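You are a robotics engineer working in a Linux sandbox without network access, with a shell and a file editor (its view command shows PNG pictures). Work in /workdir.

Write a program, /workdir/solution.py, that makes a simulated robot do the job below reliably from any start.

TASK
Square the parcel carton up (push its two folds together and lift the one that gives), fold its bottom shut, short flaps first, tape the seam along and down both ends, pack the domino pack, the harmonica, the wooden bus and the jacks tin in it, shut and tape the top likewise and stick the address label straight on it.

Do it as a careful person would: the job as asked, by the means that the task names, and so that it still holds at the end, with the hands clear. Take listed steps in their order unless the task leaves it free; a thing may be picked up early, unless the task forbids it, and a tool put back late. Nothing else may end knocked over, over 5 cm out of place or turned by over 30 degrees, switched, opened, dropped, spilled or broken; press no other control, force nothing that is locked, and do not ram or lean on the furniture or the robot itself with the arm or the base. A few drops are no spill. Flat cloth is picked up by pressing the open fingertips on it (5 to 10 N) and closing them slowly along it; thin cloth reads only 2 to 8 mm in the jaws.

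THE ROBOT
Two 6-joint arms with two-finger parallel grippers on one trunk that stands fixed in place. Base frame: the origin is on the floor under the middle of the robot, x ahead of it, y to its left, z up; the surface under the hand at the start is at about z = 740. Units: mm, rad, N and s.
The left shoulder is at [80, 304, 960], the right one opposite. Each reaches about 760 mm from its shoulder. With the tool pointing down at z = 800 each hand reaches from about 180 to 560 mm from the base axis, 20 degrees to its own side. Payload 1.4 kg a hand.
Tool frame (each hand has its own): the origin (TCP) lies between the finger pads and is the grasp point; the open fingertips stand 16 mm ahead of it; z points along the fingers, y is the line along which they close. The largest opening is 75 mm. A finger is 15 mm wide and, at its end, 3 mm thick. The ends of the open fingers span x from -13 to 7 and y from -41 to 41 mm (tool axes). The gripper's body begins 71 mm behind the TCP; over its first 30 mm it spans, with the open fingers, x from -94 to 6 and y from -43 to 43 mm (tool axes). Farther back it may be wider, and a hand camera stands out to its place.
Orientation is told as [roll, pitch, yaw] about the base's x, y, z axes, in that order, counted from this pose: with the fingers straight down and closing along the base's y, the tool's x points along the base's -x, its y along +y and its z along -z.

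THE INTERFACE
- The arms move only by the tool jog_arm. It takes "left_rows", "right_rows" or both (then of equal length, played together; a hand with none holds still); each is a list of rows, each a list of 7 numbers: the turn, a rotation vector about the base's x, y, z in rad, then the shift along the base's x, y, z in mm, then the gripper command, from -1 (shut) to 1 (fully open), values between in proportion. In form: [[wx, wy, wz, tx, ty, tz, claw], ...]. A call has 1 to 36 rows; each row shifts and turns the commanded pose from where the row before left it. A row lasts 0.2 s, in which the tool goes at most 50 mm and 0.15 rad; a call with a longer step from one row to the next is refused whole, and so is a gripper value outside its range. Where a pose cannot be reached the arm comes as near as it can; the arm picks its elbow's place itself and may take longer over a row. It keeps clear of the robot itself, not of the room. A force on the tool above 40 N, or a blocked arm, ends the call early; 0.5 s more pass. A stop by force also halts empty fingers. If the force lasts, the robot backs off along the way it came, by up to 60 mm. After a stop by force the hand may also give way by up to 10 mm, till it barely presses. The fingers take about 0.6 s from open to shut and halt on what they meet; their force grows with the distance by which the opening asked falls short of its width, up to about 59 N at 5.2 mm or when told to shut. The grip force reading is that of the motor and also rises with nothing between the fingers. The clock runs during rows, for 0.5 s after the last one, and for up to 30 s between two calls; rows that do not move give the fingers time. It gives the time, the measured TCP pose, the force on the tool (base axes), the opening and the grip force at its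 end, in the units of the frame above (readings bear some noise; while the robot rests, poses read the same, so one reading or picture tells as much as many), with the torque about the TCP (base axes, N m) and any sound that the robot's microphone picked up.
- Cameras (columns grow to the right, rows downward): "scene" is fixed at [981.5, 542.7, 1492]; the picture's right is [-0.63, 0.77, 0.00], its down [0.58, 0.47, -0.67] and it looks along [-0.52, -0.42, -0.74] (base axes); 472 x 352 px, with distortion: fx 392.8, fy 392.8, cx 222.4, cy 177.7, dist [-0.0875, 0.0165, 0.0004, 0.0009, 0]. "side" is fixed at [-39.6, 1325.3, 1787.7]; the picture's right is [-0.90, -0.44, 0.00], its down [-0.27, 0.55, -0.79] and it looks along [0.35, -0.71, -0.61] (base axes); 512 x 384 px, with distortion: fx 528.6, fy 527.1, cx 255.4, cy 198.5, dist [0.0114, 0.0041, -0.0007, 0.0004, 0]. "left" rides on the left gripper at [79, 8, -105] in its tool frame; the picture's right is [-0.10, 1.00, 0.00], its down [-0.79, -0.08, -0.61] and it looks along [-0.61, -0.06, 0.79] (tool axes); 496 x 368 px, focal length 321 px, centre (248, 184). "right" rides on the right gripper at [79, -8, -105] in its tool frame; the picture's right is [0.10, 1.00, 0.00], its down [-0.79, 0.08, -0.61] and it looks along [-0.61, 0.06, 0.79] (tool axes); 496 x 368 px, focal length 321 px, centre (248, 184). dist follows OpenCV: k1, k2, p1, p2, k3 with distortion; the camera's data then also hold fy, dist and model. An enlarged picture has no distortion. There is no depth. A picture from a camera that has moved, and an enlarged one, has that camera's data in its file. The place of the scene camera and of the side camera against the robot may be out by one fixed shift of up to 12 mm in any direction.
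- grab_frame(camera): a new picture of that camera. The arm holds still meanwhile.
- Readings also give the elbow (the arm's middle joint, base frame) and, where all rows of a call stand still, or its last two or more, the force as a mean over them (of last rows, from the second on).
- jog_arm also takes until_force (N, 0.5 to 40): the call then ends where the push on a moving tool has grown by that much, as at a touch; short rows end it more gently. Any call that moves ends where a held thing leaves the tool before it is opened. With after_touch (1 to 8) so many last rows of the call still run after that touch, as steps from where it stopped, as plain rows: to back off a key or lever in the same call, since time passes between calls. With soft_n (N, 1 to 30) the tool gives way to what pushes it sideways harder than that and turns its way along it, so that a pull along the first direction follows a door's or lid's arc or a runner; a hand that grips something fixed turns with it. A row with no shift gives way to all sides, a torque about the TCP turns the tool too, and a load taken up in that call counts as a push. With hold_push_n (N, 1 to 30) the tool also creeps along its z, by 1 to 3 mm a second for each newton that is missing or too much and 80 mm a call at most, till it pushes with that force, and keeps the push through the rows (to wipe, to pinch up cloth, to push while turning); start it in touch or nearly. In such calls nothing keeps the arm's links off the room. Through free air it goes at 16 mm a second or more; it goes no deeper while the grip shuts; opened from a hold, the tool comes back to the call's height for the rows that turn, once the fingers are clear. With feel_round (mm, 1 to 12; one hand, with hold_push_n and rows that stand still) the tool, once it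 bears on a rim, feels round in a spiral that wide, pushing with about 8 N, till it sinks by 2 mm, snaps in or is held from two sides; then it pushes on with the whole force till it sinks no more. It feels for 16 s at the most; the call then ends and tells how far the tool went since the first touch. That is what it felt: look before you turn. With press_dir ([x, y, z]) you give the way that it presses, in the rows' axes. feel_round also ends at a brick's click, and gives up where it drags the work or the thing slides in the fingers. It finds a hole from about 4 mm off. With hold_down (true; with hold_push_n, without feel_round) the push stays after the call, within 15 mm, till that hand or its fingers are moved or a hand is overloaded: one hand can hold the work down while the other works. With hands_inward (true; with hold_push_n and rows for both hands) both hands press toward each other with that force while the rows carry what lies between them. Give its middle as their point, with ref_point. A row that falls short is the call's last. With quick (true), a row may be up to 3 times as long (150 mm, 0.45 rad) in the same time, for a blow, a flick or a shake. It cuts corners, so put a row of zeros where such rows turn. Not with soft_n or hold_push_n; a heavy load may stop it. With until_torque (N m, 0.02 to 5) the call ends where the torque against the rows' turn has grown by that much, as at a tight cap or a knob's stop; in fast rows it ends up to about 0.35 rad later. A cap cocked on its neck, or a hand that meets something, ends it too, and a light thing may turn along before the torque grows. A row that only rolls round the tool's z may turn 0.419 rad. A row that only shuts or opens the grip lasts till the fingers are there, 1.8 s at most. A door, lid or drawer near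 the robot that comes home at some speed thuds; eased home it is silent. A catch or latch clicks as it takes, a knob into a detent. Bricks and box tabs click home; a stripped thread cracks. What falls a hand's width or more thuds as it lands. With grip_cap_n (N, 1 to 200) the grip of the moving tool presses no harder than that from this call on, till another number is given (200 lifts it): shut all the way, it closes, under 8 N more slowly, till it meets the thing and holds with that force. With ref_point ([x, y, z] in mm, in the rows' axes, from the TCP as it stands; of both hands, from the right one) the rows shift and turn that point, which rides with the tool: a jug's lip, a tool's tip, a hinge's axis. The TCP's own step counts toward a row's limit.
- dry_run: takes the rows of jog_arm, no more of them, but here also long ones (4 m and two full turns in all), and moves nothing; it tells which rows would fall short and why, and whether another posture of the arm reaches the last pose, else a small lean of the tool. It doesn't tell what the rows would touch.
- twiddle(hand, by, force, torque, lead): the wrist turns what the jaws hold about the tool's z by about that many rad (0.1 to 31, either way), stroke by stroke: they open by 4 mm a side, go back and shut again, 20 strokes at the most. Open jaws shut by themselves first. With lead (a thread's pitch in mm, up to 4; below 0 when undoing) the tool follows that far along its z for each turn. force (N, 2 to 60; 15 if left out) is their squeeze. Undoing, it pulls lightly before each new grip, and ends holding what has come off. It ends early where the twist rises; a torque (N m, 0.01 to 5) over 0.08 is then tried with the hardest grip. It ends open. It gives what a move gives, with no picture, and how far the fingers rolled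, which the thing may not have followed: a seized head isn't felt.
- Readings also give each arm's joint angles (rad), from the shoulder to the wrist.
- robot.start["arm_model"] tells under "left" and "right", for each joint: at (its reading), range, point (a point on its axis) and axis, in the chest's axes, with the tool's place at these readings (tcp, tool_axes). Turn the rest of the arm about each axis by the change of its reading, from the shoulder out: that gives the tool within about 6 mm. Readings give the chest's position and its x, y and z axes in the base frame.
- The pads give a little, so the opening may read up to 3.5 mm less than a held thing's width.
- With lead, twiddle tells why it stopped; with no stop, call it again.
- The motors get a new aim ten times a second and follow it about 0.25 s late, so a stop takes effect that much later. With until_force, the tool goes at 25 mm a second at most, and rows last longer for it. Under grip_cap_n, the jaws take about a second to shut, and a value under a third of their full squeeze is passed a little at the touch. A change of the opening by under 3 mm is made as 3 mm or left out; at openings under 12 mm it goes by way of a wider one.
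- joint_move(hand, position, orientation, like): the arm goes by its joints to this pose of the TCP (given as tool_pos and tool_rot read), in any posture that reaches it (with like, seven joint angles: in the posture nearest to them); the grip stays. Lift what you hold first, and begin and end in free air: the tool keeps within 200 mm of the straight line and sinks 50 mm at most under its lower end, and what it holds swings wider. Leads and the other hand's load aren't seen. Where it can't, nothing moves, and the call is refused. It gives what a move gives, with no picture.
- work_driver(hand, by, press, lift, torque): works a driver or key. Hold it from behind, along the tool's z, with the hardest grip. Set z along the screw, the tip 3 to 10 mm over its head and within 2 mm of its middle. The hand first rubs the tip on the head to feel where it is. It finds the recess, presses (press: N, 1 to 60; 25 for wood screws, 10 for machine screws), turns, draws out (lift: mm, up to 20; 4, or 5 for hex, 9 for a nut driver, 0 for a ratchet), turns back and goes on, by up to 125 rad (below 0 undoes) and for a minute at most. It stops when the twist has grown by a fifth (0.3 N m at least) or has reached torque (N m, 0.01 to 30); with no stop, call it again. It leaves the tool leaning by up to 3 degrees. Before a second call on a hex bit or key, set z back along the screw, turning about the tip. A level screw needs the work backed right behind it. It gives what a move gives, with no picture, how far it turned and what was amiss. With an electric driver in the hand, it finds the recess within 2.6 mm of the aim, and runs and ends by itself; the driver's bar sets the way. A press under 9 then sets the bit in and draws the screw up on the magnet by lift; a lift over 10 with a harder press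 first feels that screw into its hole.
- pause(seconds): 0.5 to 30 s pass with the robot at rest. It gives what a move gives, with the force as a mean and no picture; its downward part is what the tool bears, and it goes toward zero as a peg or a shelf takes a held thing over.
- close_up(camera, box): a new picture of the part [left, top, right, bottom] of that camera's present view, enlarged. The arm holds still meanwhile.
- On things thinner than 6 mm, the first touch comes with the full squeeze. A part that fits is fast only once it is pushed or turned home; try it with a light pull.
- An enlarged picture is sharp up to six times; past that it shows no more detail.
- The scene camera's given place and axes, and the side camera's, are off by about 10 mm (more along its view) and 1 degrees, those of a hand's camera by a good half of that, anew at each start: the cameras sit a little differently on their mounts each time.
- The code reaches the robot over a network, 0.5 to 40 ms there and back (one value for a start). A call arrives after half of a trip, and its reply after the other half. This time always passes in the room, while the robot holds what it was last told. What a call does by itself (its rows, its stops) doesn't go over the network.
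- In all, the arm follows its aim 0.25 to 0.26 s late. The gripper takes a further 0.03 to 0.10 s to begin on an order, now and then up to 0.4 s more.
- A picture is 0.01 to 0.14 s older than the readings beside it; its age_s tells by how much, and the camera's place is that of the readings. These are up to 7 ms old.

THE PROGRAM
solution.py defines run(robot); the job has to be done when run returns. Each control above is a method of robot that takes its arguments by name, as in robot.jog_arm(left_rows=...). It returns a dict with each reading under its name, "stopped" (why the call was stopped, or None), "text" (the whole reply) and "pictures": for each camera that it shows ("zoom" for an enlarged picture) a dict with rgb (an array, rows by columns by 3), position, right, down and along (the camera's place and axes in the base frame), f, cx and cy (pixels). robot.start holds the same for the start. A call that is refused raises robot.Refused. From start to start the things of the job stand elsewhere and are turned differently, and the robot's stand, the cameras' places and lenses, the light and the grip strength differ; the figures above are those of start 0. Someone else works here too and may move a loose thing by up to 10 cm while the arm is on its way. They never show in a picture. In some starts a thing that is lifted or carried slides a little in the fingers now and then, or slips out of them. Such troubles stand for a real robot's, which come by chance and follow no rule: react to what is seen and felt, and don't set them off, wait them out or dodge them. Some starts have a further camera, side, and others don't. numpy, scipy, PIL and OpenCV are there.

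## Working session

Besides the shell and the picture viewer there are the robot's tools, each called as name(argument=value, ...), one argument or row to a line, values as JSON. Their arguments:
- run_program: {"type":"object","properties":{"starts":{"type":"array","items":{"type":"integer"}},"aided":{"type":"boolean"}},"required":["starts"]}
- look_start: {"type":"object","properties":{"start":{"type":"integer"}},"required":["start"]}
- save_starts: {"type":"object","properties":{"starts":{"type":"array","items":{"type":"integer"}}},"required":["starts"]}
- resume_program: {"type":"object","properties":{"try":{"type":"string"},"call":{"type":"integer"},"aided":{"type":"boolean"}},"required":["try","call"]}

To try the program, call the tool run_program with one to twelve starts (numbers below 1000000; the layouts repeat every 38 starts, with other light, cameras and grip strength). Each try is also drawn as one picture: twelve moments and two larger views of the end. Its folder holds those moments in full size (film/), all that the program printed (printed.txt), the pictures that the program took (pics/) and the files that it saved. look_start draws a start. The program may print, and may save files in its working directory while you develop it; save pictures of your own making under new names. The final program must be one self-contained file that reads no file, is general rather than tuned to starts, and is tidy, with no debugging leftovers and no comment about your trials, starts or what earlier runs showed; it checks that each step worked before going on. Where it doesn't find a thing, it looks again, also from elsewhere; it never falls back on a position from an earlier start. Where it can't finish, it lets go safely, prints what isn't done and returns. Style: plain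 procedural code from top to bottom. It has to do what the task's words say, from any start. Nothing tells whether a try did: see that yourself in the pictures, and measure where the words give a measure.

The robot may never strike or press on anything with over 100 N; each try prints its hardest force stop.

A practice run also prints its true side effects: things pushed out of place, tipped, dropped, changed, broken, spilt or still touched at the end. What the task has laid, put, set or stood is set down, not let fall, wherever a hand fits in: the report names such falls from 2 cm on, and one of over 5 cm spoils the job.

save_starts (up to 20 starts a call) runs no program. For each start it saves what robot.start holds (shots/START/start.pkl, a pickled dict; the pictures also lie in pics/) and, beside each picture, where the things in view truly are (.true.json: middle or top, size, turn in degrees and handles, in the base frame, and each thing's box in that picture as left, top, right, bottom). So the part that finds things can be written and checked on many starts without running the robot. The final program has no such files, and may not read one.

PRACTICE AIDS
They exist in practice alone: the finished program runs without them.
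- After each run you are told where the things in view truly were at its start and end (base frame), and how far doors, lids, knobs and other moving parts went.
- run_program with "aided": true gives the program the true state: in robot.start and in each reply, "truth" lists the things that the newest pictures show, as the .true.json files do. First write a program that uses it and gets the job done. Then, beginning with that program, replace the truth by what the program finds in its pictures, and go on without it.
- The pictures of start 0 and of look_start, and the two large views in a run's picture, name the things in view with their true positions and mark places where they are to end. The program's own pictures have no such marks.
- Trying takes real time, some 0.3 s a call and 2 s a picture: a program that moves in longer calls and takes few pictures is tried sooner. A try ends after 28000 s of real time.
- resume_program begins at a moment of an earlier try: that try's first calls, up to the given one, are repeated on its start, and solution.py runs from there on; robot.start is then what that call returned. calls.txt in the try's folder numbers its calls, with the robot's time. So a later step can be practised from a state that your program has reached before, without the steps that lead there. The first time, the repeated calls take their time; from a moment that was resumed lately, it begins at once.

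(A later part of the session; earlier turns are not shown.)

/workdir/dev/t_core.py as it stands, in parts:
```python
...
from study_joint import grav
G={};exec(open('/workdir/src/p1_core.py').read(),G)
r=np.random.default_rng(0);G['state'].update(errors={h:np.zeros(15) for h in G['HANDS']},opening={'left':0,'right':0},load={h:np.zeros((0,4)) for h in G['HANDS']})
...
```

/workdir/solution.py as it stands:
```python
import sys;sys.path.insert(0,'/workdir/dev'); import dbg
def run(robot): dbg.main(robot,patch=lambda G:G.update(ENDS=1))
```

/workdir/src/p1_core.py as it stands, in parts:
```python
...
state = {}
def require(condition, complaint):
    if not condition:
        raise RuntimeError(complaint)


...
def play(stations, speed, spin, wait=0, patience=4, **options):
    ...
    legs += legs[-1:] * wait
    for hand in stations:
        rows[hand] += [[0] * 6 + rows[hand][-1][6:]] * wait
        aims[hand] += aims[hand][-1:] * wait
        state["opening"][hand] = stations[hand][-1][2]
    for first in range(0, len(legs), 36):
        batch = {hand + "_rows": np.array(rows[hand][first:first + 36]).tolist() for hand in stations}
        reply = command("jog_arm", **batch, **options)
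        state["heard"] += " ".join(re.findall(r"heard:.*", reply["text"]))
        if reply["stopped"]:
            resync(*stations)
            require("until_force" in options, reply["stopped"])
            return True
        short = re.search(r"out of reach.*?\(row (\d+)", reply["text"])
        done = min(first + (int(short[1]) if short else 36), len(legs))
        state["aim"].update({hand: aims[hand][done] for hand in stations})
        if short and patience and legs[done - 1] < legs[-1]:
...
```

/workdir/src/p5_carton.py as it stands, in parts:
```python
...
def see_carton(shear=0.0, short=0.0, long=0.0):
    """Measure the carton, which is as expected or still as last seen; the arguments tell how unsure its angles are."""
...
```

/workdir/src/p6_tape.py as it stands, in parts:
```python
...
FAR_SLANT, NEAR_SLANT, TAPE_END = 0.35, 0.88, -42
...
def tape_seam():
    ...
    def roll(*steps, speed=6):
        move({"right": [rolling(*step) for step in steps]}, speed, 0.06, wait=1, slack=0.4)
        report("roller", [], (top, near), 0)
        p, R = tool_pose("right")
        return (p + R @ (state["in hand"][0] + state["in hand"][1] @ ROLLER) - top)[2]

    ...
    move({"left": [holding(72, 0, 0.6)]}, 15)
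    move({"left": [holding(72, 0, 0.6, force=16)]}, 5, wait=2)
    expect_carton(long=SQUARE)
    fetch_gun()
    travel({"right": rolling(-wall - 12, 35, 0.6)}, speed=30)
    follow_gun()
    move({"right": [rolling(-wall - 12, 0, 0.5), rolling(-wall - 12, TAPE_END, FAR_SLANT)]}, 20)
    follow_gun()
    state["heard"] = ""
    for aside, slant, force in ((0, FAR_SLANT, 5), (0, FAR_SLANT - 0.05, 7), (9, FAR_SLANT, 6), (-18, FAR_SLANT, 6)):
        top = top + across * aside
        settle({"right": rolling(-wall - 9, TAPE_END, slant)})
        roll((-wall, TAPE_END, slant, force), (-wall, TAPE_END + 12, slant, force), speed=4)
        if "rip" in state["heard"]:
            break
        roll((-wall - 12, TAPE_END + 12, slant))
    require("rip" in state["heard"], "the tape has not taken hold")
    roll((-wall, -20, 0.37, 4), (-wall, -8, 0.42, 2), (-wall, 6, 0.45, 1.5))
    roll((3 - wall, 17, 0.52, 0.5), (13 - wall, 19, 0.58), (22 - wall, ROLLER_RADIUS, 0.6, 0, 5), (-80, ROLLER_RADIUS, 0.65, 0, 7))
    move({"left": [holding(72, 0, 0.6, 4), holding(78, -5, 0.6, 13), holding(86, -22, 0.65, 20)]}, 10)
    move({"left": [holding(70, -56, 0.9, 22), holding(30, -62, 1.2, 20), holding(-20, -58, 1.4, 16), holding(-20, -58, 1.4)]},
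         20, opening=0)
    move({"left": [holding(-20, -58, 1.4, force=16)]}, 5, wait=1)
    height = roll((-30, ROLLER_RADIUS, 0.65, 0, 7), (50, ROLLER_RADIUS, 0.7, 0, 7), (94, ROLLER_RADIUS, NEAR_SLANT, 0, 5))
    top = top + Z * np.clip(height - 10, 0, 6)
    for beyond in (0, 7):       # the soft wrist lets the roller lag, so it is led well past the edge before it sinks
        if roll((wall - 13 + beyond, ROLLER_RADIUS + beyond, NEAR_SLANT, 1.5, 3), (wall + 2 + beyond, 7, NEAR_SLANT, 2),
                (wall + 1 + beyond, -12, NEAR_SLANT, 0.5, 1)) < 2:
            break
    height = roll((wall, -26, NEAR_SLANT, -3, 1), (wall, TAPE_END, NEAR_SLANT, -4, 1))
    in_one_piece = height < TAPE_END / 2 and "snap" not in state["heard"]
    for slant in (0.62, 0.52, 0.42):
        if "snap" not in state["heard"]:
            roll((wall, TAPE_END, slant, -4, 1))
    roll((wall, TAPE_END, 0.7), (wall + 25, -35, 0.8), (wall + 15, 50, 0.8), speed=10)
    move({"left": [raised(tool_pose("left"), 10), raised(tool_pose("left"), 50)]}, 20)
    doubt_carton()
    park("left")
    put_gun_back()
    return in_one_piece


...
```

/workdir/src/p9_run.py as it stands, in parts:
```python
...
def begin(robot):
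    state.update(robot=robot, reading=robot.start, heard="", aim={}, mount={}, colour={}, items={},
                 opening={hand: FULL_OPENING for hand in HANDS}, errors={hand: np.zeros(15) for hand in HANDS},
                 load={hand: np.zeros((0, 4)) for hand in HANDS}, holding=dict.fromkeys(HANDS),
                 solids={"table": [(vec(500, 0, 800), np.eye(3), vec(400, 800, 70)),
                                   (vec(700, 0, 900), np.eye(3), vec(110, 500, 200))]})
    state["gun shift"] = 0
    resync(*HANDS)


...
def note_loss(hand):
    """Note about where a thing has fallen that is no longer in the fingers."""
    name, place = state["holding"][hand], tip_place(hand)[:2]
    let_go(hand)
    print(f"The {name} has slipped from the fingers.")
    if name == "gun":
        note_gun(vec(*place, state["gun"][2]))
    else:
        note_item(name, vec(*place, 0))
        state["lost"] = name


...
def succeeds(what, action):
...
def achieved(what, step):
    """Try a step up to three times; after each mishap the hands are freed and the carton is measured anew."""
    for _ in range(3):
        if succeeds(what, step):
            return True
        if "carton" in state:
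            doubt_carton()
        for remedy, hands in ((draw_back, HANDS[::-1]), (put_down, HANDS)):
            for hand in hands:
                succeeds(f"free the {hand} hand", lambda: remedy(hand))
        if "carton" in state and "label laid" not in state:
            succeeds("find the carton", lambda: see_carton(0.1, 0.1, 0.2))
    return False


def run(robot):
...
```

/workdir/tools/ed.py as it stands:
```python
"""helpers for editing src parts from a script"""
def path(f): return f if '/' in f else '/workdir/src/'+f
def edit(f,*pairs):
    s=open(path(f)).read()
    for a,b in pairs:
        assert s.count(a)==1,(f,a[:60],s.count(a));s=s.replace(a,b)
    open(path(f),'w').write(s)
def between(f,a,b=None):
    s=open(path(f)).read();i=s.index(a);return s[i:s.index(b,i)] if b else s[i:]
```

```bash
cd /workdir; grep -n "heard" src/*.py | grep -v p6_ | cut -c1-160; grep -n "slipped" src/*.py | cut -c1-170; python3 - <<'E'
import sys;sys.path.insert(0,'tools')
from ed import edit
edit('src/p1_core.py',('''state["heard"] += " ".join(re.findall(r"heard:.*", reply["text"]))''','''state["heard"] += re.findall(r"rip|snap", " ".join(re.findall(r"heard:.*", reply["text"])))'''))
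edit('src/p6_tape.py',
('''    state["heard"] = ""
''','''    state["heard"] = []
'''),
('''    require("rip" in state["heard"], "the tape has not taken hold")
''','''    require("rip" in state["heard"], "the tape has not taken hold")
    state["heard"] = []         # half way down a wall the tape also parts where it meets the other seam's strip
'''),
('''    height = roll((wall, -26, NEAR_SLANT, -3, 1), (wall, TAPE_END, NEAR_SLANT, -4, 1))
    in_one_piece = height < TAPE_END / 2 and "snap" not in state["heard"]
    for slant in (0.62, 0.52, 0.42):
        if "snap" not in state["heard"]:
            roll((wall, TAPE_END, slant, -4, 1))
''','''    roll((wall, -26, NEAR_SLANT, -3, 1))
    in_one_piece = "snap" not in state["heard"]
    in_one_piece &= roll((wall, TAPE_END, NEAR_SLANT, -4, 1)) < TAPE_END / 2
    for slant in (0.62, 0.52, 0.42):
        if state["heard"][-1:] != ["snap"]:
            roll((wall, TAPE_END, slant, -4, 1))
'''))
edit('src/p9_run.py',('heard="", aim','heard=[], slips=0, aim'),
('''    print(f"The {name} has slipped from the fingers.")
''','''    print(f"The {name} has slipped from the fingers.")
    state["slips"] += 1
'''),
('''    """Try a step up to three times; after each mishap the hands are freed and the carton is measured anew."""
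    for _ in range(3):
        if succeeds(what, step):
            return True
''','''    """Try a step three times, slips not counted; after each mishap the hands are freed and the carton is measured anew."""
    state["slips"] = 0
    for tries in range(1, 10):
        if succeeds(what, step):
            return True
'''),
('''            succeeds("find the carton", lambda: see_carton(0.1, 0.1, 0.2))
''','''            succeeds("find the carton", lambda: see_carton(0.1, 0.1, 0.2))
        if tries - state["slips"] >= 3:
            break
'''),
('heard=[], slips=0, aim','heard=[], aim'))
E
sed -n '/^def turn_over/,/^def /p' src/p5_carton.py; cat src/p8_label.py
```

```text
src/p1_core.py:352:        state["heard"] += " ".join(re.findall(r"heard:.*", reply["text"]))
src/p9_run.py:6:    state.update(robot=robot, reading=robot.start, heard="", aim={}, mount={}, colour={}, items={},
src/p5_carton.py:403:            print("The carton has slipped from the fingertips.")
src/p7_pack.py:119:    require(jaw_width(hand) > 10, f"the {name} has slipped from the fingers")
src/p9_run.py:134:    """Find a thing that has slipped; what fell over the carton and is not on the table lies in the carton."""
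src/p9_run.py:180:    print(f"The {name} has slipped from the fingers.")
def turn_over():
    """Lift the carton between two fingertips near one lower end, so that it swings round, and tip it on its bottom."""
    middle, along = carton_frame(*state["carton"])[:2]
    near, goal = -along * np.sign(along[0]), work_place(0)[:2]
    grasp, reach = middle + 30 * near - 58 * Z, vec(HALF_LONG + CARD / 2 + 30, LONG_WALL / 2 + CARD / 2 + 58)
    edge = vec(*goal, BOARD_TOP) + near * (HALF_LONG + CARD / 2)

    def pose(hand, point, gap=0, force=0):
        out = SIDE[hand] * cross(near, Z)
        R = leaning_in(hand, out, 0.78) @ rot(Y * -0.24) @ DOWN
        return pushing(hand, placing(point + out * (HALF_SHORT + CARD + gap), R), -force * out)

    def above_edge(angle, lift):
        return edge + (norm(reach) + lift) * (Z * np.cos(angle) - near * np.sin(angle))

    travel({hand: pose(hand, grasp + Z * 20, 30) for hand in HANDS}, opening=0)
    move(both(pose, (grasp, 20), (grasp, 3)), 15)
    move(both(pose, (grasp, 0, 5)), 4, wait=2)
    last, span = above_edge(np.arctan2(*reach), -2), norm(tip_place("left") - tip_place("right"))
    for point in (vec(*grasp[:2], BOARD_TOP + norm(reach) + 15), above_edge(0.15, 15)):
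        move(both(pose, (point, 0, 5)), 10, wait=3)
        if norm(tip_place("left") - tip_place("right")) < span - 8:
            print("The carton has slipped from the fingertips.")
            move(both(pose, (point + Z * 20, 30)), 15)
            expect_carton("on bottom", (point + grasp)[:2] / 2, short=0, long=0)
            return
    move(both(pose, *[(above_edge(angle, -2), 0, 5) for angle in (0.2, 0.45, 0.7)], (last, 0, 5)), 8, wait=1)
    move(both(pose, (last,)), 5)
    move(both(pose, (last, 30)), 15)
    expect_carton("on bottom", goal + 20 * near[:2], short=0, long=0)


# ---------------------------------------------------------------- the label

# The pinch on the corner that overhangs the feeder: the fingertips' place and turn on the label,
# the tool's axes in the label's frame, and the tilt that keeps the hand off the lid.
PINCH, PINCH_AXES, PINCH_TILT = vec(-35, 14, 0), pointing(-0.8, SQUARE) @ rot(Z * -SQUARE), rot(Y * 0.33) @ rot(X * 0.22)
PINCH_BACK = -unit(level((PINCH_TILT @ PINCH_AXES)[:, 2]))
LABEL_ON_LID = vec(0, 29, 0)
LABEL_LAG = 0.025                       # the turn that the label loses as the fingers draw out


def note_label(figures):
    state["label"], state["solids"]["label"] = figures, label_solid(*figures)
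    state["solids"]["feeder"] = feeder_solid(*(figures[:2] + 33 * heading(figures[2])[:2]), figures[2])


def at_label(middle, yaw, offset=(0, 0, 0), pinch=PINCH):
    Q = rot(Z * yaw)
    return placing(middle + Q @ (vec(*pinch[:2], 1) + offset), Q @ rot(Z * pinch[2]) @ PINCH_TILT @ PINCH_AXES)


def pinched_label(pose, pinch):
    """The label as a solid, hanging flat from the fingers."""
    Q = pose[1] @ PINCH_AXES.T @ rot(Z * -pinch[2])
    return [(pose[0] + pose[1] @ TIP - Q @ vec(*pinch[:2], 0), Q, LABEL / 2)]


def sheet_signal(view, sheet):
    """1 on all that has the very colour of this sheet, its print included, and -1 elsewhere."""
    colours = log_colours(view)
    own = np.median(colours[silhouette(view, sheet) * view["free"] > 0.9], 0)
    alike = (np.abs(colours - own) < vec(0.035, 0.035, 0.09)).all(2).astype(np.float32)
    for operation, size in ((cv2.MORPH_OPEN, 3), (cv2.MORPH_CLOSE, 13)):
        alike = cv2.morphologyEx(alike, operation, np.ones((size, size)))
    return (2 * alike - 1) * view["free"]


def label_in_fingers():
    """Let the label hang between the other hand's camera and the board, and measure how it is held."""
    travel({"left": placing(vec(390, max(state["board"][1] + 130, 70), 975), pointing(0, 0.2))}, speed=25)
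    pose, state["pinch"] = tool_pose("left"), PINCH
    expected = pinched_label(pose, PINCH)
    views = look({"right": expected[0][0]}, 300, 1.3, 0.85)
    signals = [sheet_signal(views[0], expected)]
    found, quality = fit_shape(views, signals, lambda f: pinched_label(pose, f), PINCH, vec(5, 5, 0.1))
    white = likeness(views, [signal(views[0], ["white"])], pinched_label(pose, found))
    report("hanging label", views, vec(*found, likeness(views, signals, expected), white), quality)
    if white > 0.5 and quality > likeness(views, signals, expected) + 0.03:
        state["pinch"] = found
    return white > 0.5


def label_on_feeder():
    for toward in (0.3, 0.9):
        views = look({"left": vec(*state["label"][:2], BOARD_TOP + FEEDER[2])}, 280, toward, 1.3)
        found, quality = see_label(views)
        report("label", views, found, quality)
        if quality > 0.6 and norm(found[:2] - state["label"][:2]) < 120:
            note_label(found)
            return True
    return False


def take_label():
    """Pinch the label's free end and peel it off the feeder."""
    require(label_on_feeder(), "the label is not on its feeder")
    middle, yaw = vec(*state["label"][:2], BOARD_TOP + FEEDER[2]), state["label"][2]
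    travel({"left": at_label(middle, yaw, 45 * PINCH_BACK)}, 30)
    settle({"left": at_label(middle, yaw, 35 * PINCH_BACK)})
    move({"left": [at_label(middle, yaw)]}, 12)
    grip(["left"], 0, 5, grip_cap_n=200)
    state["solids"]["label"] = [(middle - Z * 15, rot(Z * yaw), vec(50, 38, 20))]
    pick_up("left", "label", at_label(middle, yaw))
    move({"left": [at_label(middle, yaw, offset) for offset in ((-8, 0, 12), (-28, 0, 40), (-50, 0, 90))]}, 8)
    if not label_in_fingers() and label_on_feeder():
        let_go("left")
        raise RuntimeError("the label has stayed on its feeder")


def put_label_back():
    middle, yaw = vec(*state["label"][:2], BOARD_TOP + FEEDER[2]), state["label"][2]
    travel({"left": at_label(middle, yaw, (0, 0, 80))}, speed=25)
    move({"left": [at_label(middle, yaw, (0, 0, 3))]}, 8)
    grip(["left"], 30)
    let_go("left")
    move({"left": [at_label(middle, yaw, 60 * PINCH_BACK)]}, 12)


def lid_spot():
    """Where the label's middle belongs on the shut carton, and the yaw of the seam."""
    middle, yaw = carton_frame(*state["carton"])[0], carton_place()[2]
    return middle + rot(Z * yaw) @ LABEL_ON_LID + Z * (LONG_WALL + CARD) / 2, yaw


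def dabbing(middle, yaw, ahead, aside, height, force=0):
    pose = placing(middle + rot(Z * yaw) @ vec(ahead, aside, height), pointing(0.7, 0.6), FINGER_EDGE)
    return pushing("right", pose, -force * Z, FINGER_EDGE)


def lay_label():
    """Lay the label on the lid, far end first, and hold it there while the fingers draw out from under it."""
    middle, yaw = lid_spot()

    def laying(height, drawn=0):
        offset = vec(85 - np.sqrt(85 ** 2 - min(height, 60) ** 2), 0, height - 1) + drawn * PINCH_BACK
        return at_label(middle, yaw + LABEL_LAG, offset, state["pinch"])

    park("right")
    travel({"left": laying(95)}, speed=25)
    settle({"left": laying(75)}, 10)
    move({"left": [laying(height) for height in (60, 50, 40, 30, 20, 12)]}, 4)
    let_go("left")
    state["label laid"] = True
    travel({"right": dabbing(middle, yaw, 32, -15, 40)}, 0)
    move({"right": [dabbing(middle, yaw, 32, -15, 6)]}, 12)
    move({"right": [dabbing(middle, yaw, 32, -15, 0, 5)]}, 4, wait=1)
    grip(["left"], 11)
    move({"left": [laying(12, 20), raised(laying(12, 45), 15)]}, 6)
    move({"left": [raised(laying(12, 70), 60)]})
    move({"right": [dabbing(middle, yaw, 32, -15, 25)]}, 10)
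    park("left")


def see_laid_label():
    """The middle and yaw of the label on the lid."""
    middle, yaw = lid_spot()
    views = []
    for toward in (0.3, 1.2):
        views += look({hand: middle for hand in HANDS}, 330, toward, 1.2)
        signals = [signal(view, ["white"], ["card", "shaded card", "tape", "board"]) for view in views]
        found, quality = fit_shape(views, signals, lambda f: label_solid(*f, middle[2] + 2), vec(*middle[:2], yaw), vec(12, 12, 0.1))
        report("label", views, found, quality)
        if quality > 0.5:
            return vec(*found[:2], middle[2]), found[2]
    raise RuntimeError("the label is not on the lid")


def press_label(middle, yaw):
    park("left")
    travel({"right": dabbing(middle, yaw, 38, 0, 25)}, 0)
    for ahead in (38, 12, -14, -40):
        move({"right": [dabbing(middle, yaw, ahead, aside, *step) for aside in (0, -27, 27)
                        for step in ((15,), (3,), (0, 4), (3,), (15,))]}, 8)
    move({"right": [dabbing(middle, yaw, -40, 27, 60)]})
```

```bash
cd /workdir; python3 - <<'E'
import sys;sys.path.insert(0,'tools')
from ed import edit
edit('src/p1_core.py',('r"rip|snap"','r"\\b(rip|snap)\\b"'))
E
cp solution.py dev/driver_solution.py; cat dev/build.py; python3 dev/build.py /workdir/solution.py; python3 -c "import ast;ast.parse(open('solution.py').read())"; grep -c "" solution.py; grep -n "report\|open(" solution.py | head
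```

```text
"""concatenate the parts into one file without the report calls"""
import glob,re,ast,sys
s=''.join(open(f).read() for f in sorted(glob.glob('/workdir/src/p[0-9]_*.py')))
s=''.join(l for l in s.splitlines(True) if not re.match(r'\s*report\(',l))
assert 'report(' not in s
s=re.sub(r'\n{4,}','\n\n\n',s).rstrip()+'\n'
t=ast.parse(s)
names=[n.id for n in ast.walk(t) if isinstance(n,ast.Name) and isinstance(n.ctx,ast.Load)]
for n in t.body:
    if isinstance(n,ast.FunctionDef):
        if n.name not in names and n.name!='run': print('unused function',n.name)
        st={m.id for m in ast.walk(n) if isinstance(m,ast.Name) and isinstance(m.ctx,ast.Store)}|{a.arg for a in n.args.args}
        ld={m.id for m in ast.walk(n) if isinstance(m,ast.Name) and isinstance(m.ctx,ast.Load)}
        if st-ld-{'_'}: print('unused in',n.name,st-ld-{'_'})
    elif isinstance(n,ast.Assign):
        for m in ast.walk(n.targets[0]):
            if isinstance(m,ast.Name) and m.id not in names: print('unused',m.id)
open(sys.argv[1] if len(sys.argv)>1 else '/workdir/built.py','w').write(s);print(len(s.splitlines()),'lines, longest',max(map(len,s.splitlines())))
2181 lines, longest 135
2181
```

run_program(
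  starts=[114,150,151,115,116,117,118,119,120,121,122,123],
)

```text
start 114: the program ran to its end; ended at 1282 s after 443 calls; force stops 0; side effects: none; picture: runs/102_start114/film.png
truly, at the start (base frame, mm): parcel carton middle [517.0, 148.0, 751.0], turned -89.0 degrees; domino pack middle [355.0, 418.0, 763.0], turned 24.0 degrees; parcel carton inside top [477.0, 148.0, 827.0], turned -89.0 degrees; harmonica middle [328.0, 251.0, 757.0], turned 107.0 degrees; wooden bus middle [631.0, -331.0, 764.0], turned 180.0 degrees; jacks tin middle [474.0, 353.0, 763.0], turned -79.0 degrees; address label middle [582.0, 384.0, 824.0], turned -89.0 degrees; parcel carton back bottom flap middle [435.0, -3.0, 760.0], turned to 0.0 degrees (shut 90.0, open 0.0); parcel carton right bottom flap middle [439.0, -38.0, 753.0], turned to -0.0 degrees (shut 90.0, open 0.0); parcel carton left bottom flap middle [437.0, 182.0, 757.0], turned to 0.0 degrees (shut 90.0, open 0.0); parcel carton front bottom flap middle [433.0, 147.0, 751.0], turned to 0.0 degrees (shut 90.0, open 0.0); parcel carton back wall middle [519.0, -2.0, 760.0], turned to 178.0 degrees (shut 90.0, open 0.0); parcel carton right wall middle [519.0, -37.0, 753.0], turned to 2.0 degrees (shut 90.0, open 0.0); packing board middle [518.0, 73.0, 744.0], turned -89.0 degrees; parcel carton left wall middle [517.0, 183.0, 757.0], turned to 2.0 degrees (shut 90.0, open 0.0); parcel carton back top flap middle [603.0, -1.0, 760.0], turned to 0.0 degrees (shut 90.0, open 0.0)
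truly, at the end (base frame, mm): parcel carton middle [437.0, 1.0, 796.0], turned 21.0 degrees; domino pack middle [472.0, -69.0, 770.0], turned 23.0 degrees; parcel carton inside top [465.0, -70.0, 757.0], turned 21.0 degrees; harmonica middle [488.0, -113.0, 766.0], turned 22.0 degrees; wooden bus middle [454.0, -29.0, 767.0], turned -157.0 degrees; jacks tin middle [475.0, -68.0, 798.0], turned -174.0 degrees; address label middle [460.0, -48.0, 844.0], turned -69.0 degrees; parcel carton left top flap middle [399.0, -94.0, 836.0], turned to 93.3 degrees (shut 90.0, open 0.0); parcel carton left wall middle [364.0, -110.0, 796.0], turned to 87.4 degrees (shut 90.0, open 0.0); red tape gun middle [509.0, -226.0, 778.0], turned 1.0 degrees; parcel carton back top flap middle [485.0, -104.0, 842.0], turned to 90.3 degrees (shut 90.0, open 0.0); parcel carton back wall middle [499.0, -139.0, 796.0], turned to 92.6 degrees (shut 90.0, open 0.0); label feeder middle [615.0, 385.0, 786.0], turned -89.0 degrees; parcel carton left bottom flap middle [399.0, -94.0, 754.0], turned to 89.7 degrees (shut 90.0, open 0.0); parcel carton front top flap middle [451.0, -34.0, 842.0], turned to 90.4 degrees (shut 90.0, open 0.0); teal painting shirt middle [481.0, 679.0, 772.0], its own corners (two of the hem, then the upper outer ends) [[396.0, 665.0, 742.0], [473.0, 683.0, 741.0], [529.0, 581.0, 741.0], [424.0, 753.0, 741.0]], the middle of its top edge [571.0, 652.0, 742.0], 20% lying open
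truly, parts that move: parcel carton back bottom flap turns from 90 (shut) to 0 (open) degrees: 0 at the start, -6.2 to 90.4 on the way, 90 at the end; parcel carton right bottom flap turns from 90 (shut) to 0 (open) degrees: -0 at the start, -0.1 to 156.9 on the way, 89.7 at the end; parcel carton left bottom flap turns from 90 (shut) to 0 (open) degrees: 0 at the start, -0.2 to 155.6 on the way, 89.7 at the end; parcel carton front bottom flap turns from 90 (shut) to 0 (open) degrees: 0 at the start, -0.5 to 90.4 on the way, 90 at the end; parcel carton back wall turns from 90 (shut) to 0 (open) degrees: 178 at the start, 49.6 to 178 on the way, 92.6 at the end; parcel carton right wall turns from 90 (shut) to 0 (open) degrees: 2 at the start, 2 to 130.4 on the way, 87.4 at the end; parcel carton left wall turns from 90 (shut) to 0 (open) degrees: 2 at the start, 2 to 130.4 on the way, 87.4 at the end; parcel carton back top flap turns from 90 (shut) to 0 (open) degrees: 0 at the start, -0.9 to 90.4 on the way, 90.3 at the end
The label lies 0 degrees off the seam's line.
The parcel is packed, taped and labelled.

start 150: the program ran to its end; ended at 1344 s after 465 calls; force stops 0; side effects: none; picture: runs/102_start150/film.png
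truly, at the start (base frame, mm): parcel carton middle [419.0, 1.0, 751.0], turned -91.0 degrees; domino pack middle [262.0, 305.0, 763.0], turned 51.0 degrees; parcel carton inside top [379.0, 2.0, 827.0], turned -91.0 degrees; harmonica middle [231.0, 165.0, 755.0], turned 89.0 degrees; wooden bus middle [508.0, -491.0, 764.0], turned 152.0 degrees; jacks tin middle [407.0, 235.0, 763.0], turned -29.0 degrees; address label middle [491.0, 235.0, 824.0], turned -91.0 degrees; parcel carton back bottom flap middle [332.0, -147.0, 760.0], turned to 0.0 degrees (shut 90.0, open 0.0); parcel carton front bottom flap middle [335.0, 3.0, 751.0], turned to 0.0 degrees (shut 90.0, open 0.0); parcel carton back wall middle [416.0, -148.0, 760.0], turned to 178.0 degrees (shut 90.0, open 0.0); parcel carton left bottom flap middle [340.0, 38.0, 757.0], turned to 0.0 degrees (shut 90.0, open 0.0); packing board middle [418.0, -73.0, 744.0], turned -91.0 degrees; parcel carton left wall middle [420.0, 37.0, 757.0], turned to 2.0 degrees (shut 90.0, open 0.0); parcel carton back top flap middle [500.0, -150.0, 760.0], turned to 0.0 degrees (shut 90.0, open 0.0); parcel carton front top flap middle [503.0, 0.0, 751.0], turned to 0.0 degrees (shut 90.0, open 0.0); label feeder middle [524.0, 235.0, 786.0], turned -91.0 degrees
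truly, at the end (base frame, mm): parcel carton middle [432.0, -35.0, 796.0], turned 18.0 degrees; domino pack middle [460.0, -109.0, 770.0], turned 19.0 degrees; parcel carton inside top [456.0, -108.0, 757.0], turned 18.0 degrees; harmonica middle [475.0, -151.0, 766.0], turned 21.0 degrees; wooden bus middle [445.0, -65.0, 767.0], turned -160.0 degrees; jacks tin middle [461.0, -108.0, 798.0], turned -19.0 degrees; address label middle [456.0, -81.0, 844.0], turned -74.0 degrees; red tape gun middle [401.0, -375.0, 778.0], turned 0.0 degrees; teal painting shirt middle [381.0, 529.0, 772.0], its own corners (two of the hem, then the upper outer ends) [[296.0, 515.0, 742.0], [373.0, 533.0, 741.0], [429.0, 431.0, 741.0], [324.0, 603.0, 741.0]], the middle of its top edge [471.0, 502.0, 742.0], 20% lying open; parcel carton left top flap middle [389.0, -129.0, 837.0], turned to 92.0 degrees (shut 90.0, open 0.0); parcel carton back top flap middle [474.0, -143.0, 842.0], turned to 90.2 degrees (shut 90.0, open 0.0); parcel carton left wall middle [353.0, -142.0, 796.0], turned to 87.4 degrees (shut 90.0, open 0.0); label feeder middle [525.0, 235.0, 786.0], turned -91.0 degrees; parcel carton back wall middle [486.0, -179.0, 796.0], turned to 92.6 degrees (shut 90.0, open 0.0); parcel carton front top flap middle [444.0, -71.0, 842.0], turned to 90.3 degrees (shut 90.0, open 0.0); parcel carton left bottom flap middle [389.0, -129.0, 754.0], turned to 89.7 degrees (shut 90.0, open 0.0)
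truly, parts that move: parcel carton back bottom flap turns from 90 (shut) to 0 (open) degrees: 0 at the start, -7.8 to 90.4 on the way, 90 at the end; parcel carton front bottom flap turns from 90 (shut) to 0 (open) degrees: 0 at the start, -0.8 to 90.4 on the way, 90 at the end; parcel carton back wall turns from 90 (shut) to 0 (open) degrees: 178 at the start, 48.4 to 178 on the way, 92.6 at the end; parcel carton left bottom flap turns from 90 (shut) to 0 (open) degrees: 0 at the start, -0.7 to 155.2 on the way, 89.7 at the end; parcel carton left wall turns from 90 (shut) to 0 (open) degrees: 2 at the start, 2 to 131.6 on the way, 87.4 at the end; parcel carton back top flap turns from 90 (shut) to 0 (open) degrees: 0 at the start, -2.2 to 90.4 on the way, 90.2 at the end; parcel carton front top flap turns from 90 (shut) to 0 (open) degrees: 0 at the start, 0 to 90.4 on the way, 90.3 at the end; parcel carton left top flap turns from 90 (shut) to 0 (open) degrees: 0 at the start, 0 to 154.1 on the way, 92 at the end
The label lies 2 degrees off the seam's line.
The parcel is packed, taped and labelled.

start 151: the program ran to its end; ended at 1183 s after 412 calls; force stops 0; side effects: none; picture: runs/102_start151/film.png
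truly, at the start (base frame, mm): parcel carton middle [404.0, 59.0, 751.0], turned -71.0 degrees; domino pack middle [266.0, 431.0, 763.0], turned -9.0 degrees; parcel carton inside top [366.0, 47.0, 827.0], turned -71.0 degrees; harmonica middle [256.0, 222.0, 759.0], turned 4.0 degrees; wooden bus middle [472.0, -446.0, 764.0], turned 100.0 degrees; jacks tin middle [413.0, 425.0, 763.0], turned -98.0 degrees; address label middle [474.0, 301.0, 824.0], turned -91.0 degrees; parcel carton front bottom flap middle [324.0, 33.0, 751.0], turned to 0.0 degrees (shut 90.0, open 0.0); parcel carton left bottom flap middle [317.0, 67.0, 757.0], turned to 0.0 degrees (shut 90.0, open 0.0); parcel carton back bottom flap middle [372.0, -110.0, 760.0], turned to 0.0 degrees (shut 90.0, open 0.0); label feeder middle [507.0, 301.0, 786.0], turned -91.0 degrees; packing board middle [402.0, -8.0, 744.0], turned -91.0 degrees; parcel carton right bottom flap middle [387.0, -142.0, 753.0], turned to -0.0 degrees (shut 90.0, open 0.0); parcel carton left wall middle [393.0, 92.0, 757.0], turned to 2.0 degrees (shut 90.0, open 0.0); parcel carton back wall middle [452.0, -83.0, 760.0], turned to 178.0 degrees (shut 90.0, open 0.0); parcel carton right wall middle [463.0, -116.0, 753.0], turned to 2.0 degrees (shut 90.0, open 0.0)
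truly, at the end (base frame, mm): parcel carton middle [413.0, -22.0, 796.0], turned 22.0 degrees; parcel carton inside top [442.0, -93.0, 757.0], turned 22.0 degrees; harmonica middle [465.0, -137.0, 766.0], turned 22.0 degrees; wooden bus middle [430.0, -51.0, 767.0], turned -157.0 degrees; jacks tin middle [450.0, -97.0, 798.0], turned -102.0 degrees; address label middle [429.0, -65.0, 844.0], turned -68.0 degrees; red tape gun middle [385.0, -304.0, 778.0], turned 1.0 degrees; label feeder middle [507.0, 301.0, 786.0], turned -91.0 degrees; teal painting shirt middle [381.0, 579.0, 772.0], its own corners (two of the hem, then the upper outer ends) [[296.0, 565.0, 742.0], [373.0, 583.0, 741.0], [429.0, 481.0, 741.0], [324.0, 653.0, 741.0]], the middle of its top edge [471.0, 552.0, 742.0], 20% lying open; parcel carton left top flap middle [377.0, -118.0, 837.0], turned to 91.8 degrees (shut 90.0, open 0.0); parcel carton back top flap middle [463.0, -126.0, 842.0], turned to 90.3 degrees (shut 90.0, open 0.0); parcel carton left wall middle [342.0, -134.0, 796.0], turned to 87.4 degrees (shut 90.0, open 0.0); parcel carton back wall middle [478.0, -162.0, 796.0], turned to 92.6 degrees (shut 90.0, open 0.0); parcel carton front top flap middle [428.0, -57.0, 842.0], turned to 90.3 degrees (shut 90.0, open 0.0); parcel carton left bottom flap middle [377.0, -118.0, 754.0], turned to 89.7 degrees (shut 90.0, open 0.0); parcel carton back bottom flap middle [463.0, -126.0, 751.0], turned to 90.0 degrees (shut 90.0, open 0.0)
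truly, parts that move: parcel carton front bottom flap turns from 90 (shut) to 0 (open) degrees: 0 at the start, -0.6 to 90.4 on the way, 90 at the end; parcel carton left bottom flap turns from 90 (shut) to 0 (open) degrees: 0 at the start, -0.6 to 154.1 on the way, 89.7 at the end; parcel carton back bottom flap turns from 90 (shut) to 0 (open) degrees: 0 at the start, -4.9 to 90.4 on the way, 90 at the end; parcel carton right bottom flap turns from 90 (shut) to 0 (open) degrees: -0 at the start, -0.2 to 154.5 on the way, 89.7 at the end; parcel carton left wall turns from 90 (shut) to 0 (open) degrees: 2 at the start, 2 to 130.8 on the way, 87.4 at the end; parcel carton back wall turns from 90 (shut) to 0 (open) degrees: 178 at the start, 49.2 to 178 on the way, 92.6 at the end; parcel carton right wall turns from 90 (shut) to 0 (open) degrees: 2 at the start, 2 to 130.8 on the way, 87.4 at the end; parcel carton left top flap turns from 90 (shut) to 0 (open) degrees: 0 at the start, 0 to 154.1 on the way, 91.8 at the end
The label lies 1 degrees off the seam's line.
The parcel is packed, taped and labelled.

start 115: the program ran to its end; ended at 1300 s after 455 calls; force stops 0; side effects: none; picture: runs/102_start115/film.png
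truly, at the start (base frame, mm): parcel carton middle [412.0, 153.0, 751.0], turned -90.0 degrees; domino pack middle [276.0, 484.0, 763.0], turned -69.0 degrees; parcel carton inside top [372.0, 153.0, 827.0], turned -90.0 degrees; harmonica middle [267.0, 301.0, 759.0], turned 162.0 degrees; wooden bus middle [389.0, -360.0, 764.0], turned -149.0 degrees; jacks tin middle [372.0, 358.0, 763.0], turned -80.0 degrees; address label middle [480.0, 388.0, 824.0], turned -90.0 degrees; parcel carton back bottom flap middle [328.0, 3.0, 760.0], turned to 0.0 degrees (shut 90.0, open 0.0); parcel carton right bottom flap middle [332.0, -32.0, 753.0], turned to -0.0 degrees (shut 90.0, open 0.0); parcel carton back wall middle [412.0, 3.0, 760.0], turned to 178.0 degrees (shut 90.0, open 0.0); parcel carton front bottom flap middle [328.0, 153.0, 751.0], turned to 0.0 degrees (shut 90.0, open 0.0); parcel carton right wall middle [412.0, -32.0, 753.0], turned to 2.0 degrees (shut 90.0, open 0.0); packing board middle [412.0, 78.0, 744.0], turned -90.0 degrees; parcel carton left bottom flap middle [332.0, 188.0, 757.0], turned to 0.0 degrees (shut 90.0, open 0.0); parcel carton left wall middle [412.0, 188.0, 757.0], turned to 2.0 degrees (shut 90.0, open 0.0); parcel carton back top flap middle [496.0, 3.0, 760.0], turned to 0.0 degrees (shut 90.0, open 0.0)
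truly, at the end (base frame, mm): parcel carton middle [425.0, 13.0, 796.0], turned 22.0 degrees; domino pack middle [458.0, -57.0, 770.0], turned -157.0 degrees; parcel carton inside top [454.0, -58.0, 757.0], turned 22.0 degrees; harmonica middle [476.0, -96.0, 766.0], turned -156.0 degrees; wooden bus middle [440.0, -13.0, 767.0], turned -156.0 degrees; address label middle [448.0, -30.0, 844.0], turned -69.0 degrees; label feeder middle [513.0, 388.0, 786.0], turned -90.0 degrees; red tape gun middle [395.0, -223.0, 778.0], turned 3.0 degrees; parcel carton left top flap middle [388.0, -84.0, 837.0], turned to 91.9 degrees (shut 90.0, open 0.0); parcel carton left wall middle [353.0, -99.0, 796.0], turned to 87.4 degrees (shut 90.0, open 0.0); parcel carton back top flap middle [474.0, -92.0, 842.0], turned to 90.3 degrees (shut 90.0, open 0.0); parcel carton back wall middle [489.0, -127.0, 796.0], turned to 92.6 degrees (shut 90.0, open 0.0); teal painting shirt middle [381.0, 679.0, 772.0], its own corners (two of the hem, then the upper outer ends) [[296.0, 665.0, 742.0], [373.0, 683.0, 741.0], [429.0, 581.0, 741.0], [324.0, 753.0, 741.0]], the middle of its top edge [471.0, 652.0, 742.0], 20% lying open; parcel carton left bottom flap middle [388.0, -83.0, 754.0], turned to 89.7 degrees (shut 90.0, open 0.0); parcel carton front top flap middle [439.0, -23.0, 842.0], turned to 90.3 degrees (shut 90.0, open 0.0); packing board middle [412.0, 78.0, 744.0], turned -90.0 degrees
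truly, parts that move: parcel carton back bottom flap turns from 90 (shut) to 0 (open) degrees: 0 at the start, -5.3 to 90.4 on the way, 90 at the end; parcel carton right bottom flap turns from 90 (shut) to 0 (open) degrees: -0 at the start, -0.1 to 156.1 on the way, 89.7 at the end; parcel carton back wall turns from 90 (shut) to 0 (open) degrees: 178 at the start, 49.2 to 178 on the way, 92.6 at the end; parcel carton front bottom flap turns from 90 (shut) to 0 (open) degrees: 0 at the start, -0.6 to 90.4 on the way, 90 at the end; parcel carton right wall turns from 90 (shut) to 0 (open) degrees: 2 at the start, 2 to 130.8 on the way, 87.4 at the end; parcel carton left bottom flap turns from 90 (shut) to 0 (open) degrees: 0 at the start, 0 to 155.7 on the way, 89.7 at the end; parcel carton left wall turns from 90 (shut) to 0 (open) degrees: 2 at the start, 2 to 130.8 on the way, 87.4 at the end; parcel carton back top flap turns from 90 (shut) to 0 (open) degrees: 0 at the start, -2.8 to 90.4 on the way, 90.3 at the end
Could not pack the wooden bus: stopped in row 4 (right hand): the held thing left the tool; the commanded pose is now the measured one
The wooden bus has slipped from the fingers.
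The label lies 1 degrees off the seam's line.
The parcel is packed, taped and labelled.

start 116: the program ran to its end; ended at 1264 s after 433 calls; force stops 0; side effects: none; picture: runs/102_start116/film.png
truly, at the start (base frame, mm): parcel carton middle [419.0, 5.0, 751.0], turned -89.0 degrees; domino pack middle [262.0, 297.0, 763.0], turned -21.0 degrees; parcel carton inside top [380.0, 4.0, 827.0], turned -89.0 degrees; harmonica middle [245.0, 158.0, 759.0], turned -58.0 degrees; wooden bus middle [367.0, -495.0, 764.0], turned 146.0 degrees; jacks tin middle [364.0, 254.0, 763.0], turned 39.0 degrees; address label middle [485.0, 241.0, 824.0], turned -89.0 degrees; parcel carton back bottom flap middle [337.0, -146.0, 760.0], turned to 0.0 degrees (shut 90.0, open 0.0); parcel carton front bottom flap middle [336.0, 4.0, 751.0], turned to 0.0 degrees (shut 90.0, open 0.0); parcel carton left bottom flap middle [339.0, 39.0, 757.0], turned to 0.0 degrees (shut 90.0, open 0.0); parcel carton back wall middle [421.0, -145.0, 760.0], turned to 178.0 degrees (shut 90.0, open 0.0); packing board middle [420.0, -70.0, 744.0], turned -89.0 degrees; parcel carton left wall middle [419.0, 40.0, 757.0], turned to 2.0 degrees (shut 90.0, open 0.0); parcel carton back top flap middle [505.0, -144.0, 760.0], turned to 0.0 degrees (shut 90.0, open 0.0); parcel carton front top flap middle [503.0, 6.0, 751.0], turned to 0.0 degrees (shut 90.0, open 0.0); parcel carton left top flap middle [499.0, 41.0, 757.0], turned to 0.0 degrees (shut 90.0, open 0.0)
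truly, at the end (base frame, mm): parcel carton middle [447.0, -28.0, 796.0], turned 16.0 degrees; domino pack middle [472.0, -102.0, 770.0], turned 16.0 degrees; parcel carton inside top [468.0, -102.0, 757.0], turned 16.0 degrees; harmonica middle [484.0, -143.0, 766.0], turned 18.0 degrees; wooden bus middle [460.0, -57.0, 767.0], turned -161.0 degrees; jacks tin middle [478.0, -102.0, 798.0], turned 174.0 degrees; address label middle [468.0, -77.0, 844.0], turned -71.0 degrees; red tape gun middle [407.0, -371.0, 778.0], turned 3.0 degrees; teal painting shirt middle [381.0, 529.0, 772.0], its own corners (two of the hem, then the upper outer ends) [[296.0, 515.0, 742.0], [373.0, 533.0, 741.0], [429.0, 431.0, 741.0], [324.0, 603.0, 741.0]], the middle of its top edge [471.0, 502.0, 742.0], 20% lying open; parcel carton left top flap middle [400.0, -120.0, 836.0], turned to 92.5 degrees (shut 90.0, open 0.0); label feeder middle [518.0, 241.0, 786.0], turned -89.0 degrees; parcel carton back top flap middle [485.0, -137.0, 842.0], turned to 90.3 degrees (shut 90.0, open 0.0); parcel carton left wall middle [364.0, -132.0, 796.0], turned to 87.4 degrees (shut 90.0, open 0.0); parcel carton back wall middle [496.0, -174.0, 796.0], turned to 92.6 degrees (shut 90.0, open 0.0); parcel carton front top flap middle [457.0, -65.0, 842.0], turned to 90.4 degrees (shut 90.0, open 0.0); parcel carton left bottom flap middle [400.0, -120.0, 754.0], turned to 89.7 degrees (shut 90.0, open 0.0)
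truly, parts that move: parcel carton back bottom flap turns from 90 (shut) to 0 (open) degrees: 0 at the start, -6.1 to 90.4 on the way, 90 at the end; parcel carton front bottom flap turns from 90 (shut) to 0 (open) degrees: 0 at the start, -0.8 to 90.4 on the way, 90 at the end; parcel carton left bottom flap turns from 90 (shut) to 0 (open) degrees: 0 at the start, -1 to 154 on the way, 89.7 at the end; parcel carton back wall turns from 90 (shut) to 0 (open) degrees: 178 at the start, 47.9 to 178 on the way, 92.6 at the end; parcel carton left wall turns from 90 (shut) to 0 (open) degrees: 2 at the start, 2 to 132.1 on the way, 87.4 at the end; parcel carton back top flap turns from 90 (shut) to 0 (open) degrees: 0 at the start, -2.4 to 90.4 on the way, 90.3 at the end; parcel carton front top flap turns from 90 (shut) to 0 (open) degrees: 0 at the start, -0.2 to 90.4 on the way, 90.4 at the end; parcel carton left top flap turns from 90 (shut) to 0 (open) degrees: 0 at the start, 0 to 155.3 on the way, 92.5 at the end
The label lies 3 degrees off the seam's line.
The parcel is packed, taped and labelled.

start 117: the program ran to its end; ended at 1414 s after 485 calls; force stops 0; side effects: none; picture: runs/102_start117/film.png
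truly, at the start (base frame, mm): parcel carton middle [507.0, 69.0, 751.0], turned -90.0 degrees; domino pack middle [392.0, 302.0, 763.0], turned 100.0 degrees; parcel carton inside top [467.0, 69.0, 827.0], turned -90.0 degrees; harmonica middle [346.0, 144.0, 759.0], turned 88.0 degrees; wooden bus middle [552.0, -423.0, 764.0], turned 152.0 degrees; jacks tin middle [472.0, 321.0, 763.0], turned 72.0 degrees; address label middle [577.0, 303.0, 824.0], turned -90.0 degrees; parcel carton back bottom flap middle [422.0, -80.0, 760.0], turned to 0.0 degrees (shut 90.0, open 0.0); parcel carton front bottom flap middle [423.0, 70.0, 751.0], turned to 0.0 degrees (shut 90.0, open 0.0); parcel carton right bottom flap middle [425.0, -115.0, 753.0], turned to -0.0 degrees (shut 90.0, open 0.0); parcel carton left bottom flap middle [427.0, 105.0, 757.0], turned to 0.0 degrees (shut 90.0, open 0.0); parcel carton back wall middle [505.0, -81.0, 760.0], turned to 178.0 degrees (shut 90.0, open 0.0); packing board middle [506.0, -6.0, 744.0], turned -90.0 degrees; teal painting shirt middle [481.0, 579.0, 772.0], its own corners (two of the hem, then the upper outer ends) [[396.0, 565.0, 742.0], [473.0, 583.0, 741.0], [529.0, 481.0, 741.0], [424.0, 653.0, 741.0]], the middle of its top edge [571.0, 552.0, 742.0], 20% lying open; parcel carton left wall middle [507.0, 104.0, 757.0], turned to 2.0 degrees (shut 90.0, open 0.0); parcel carton back top flap middle [589.0, -82.0, 760.0], turned to 0.0 degrees (shut 90.0, open 0.0)
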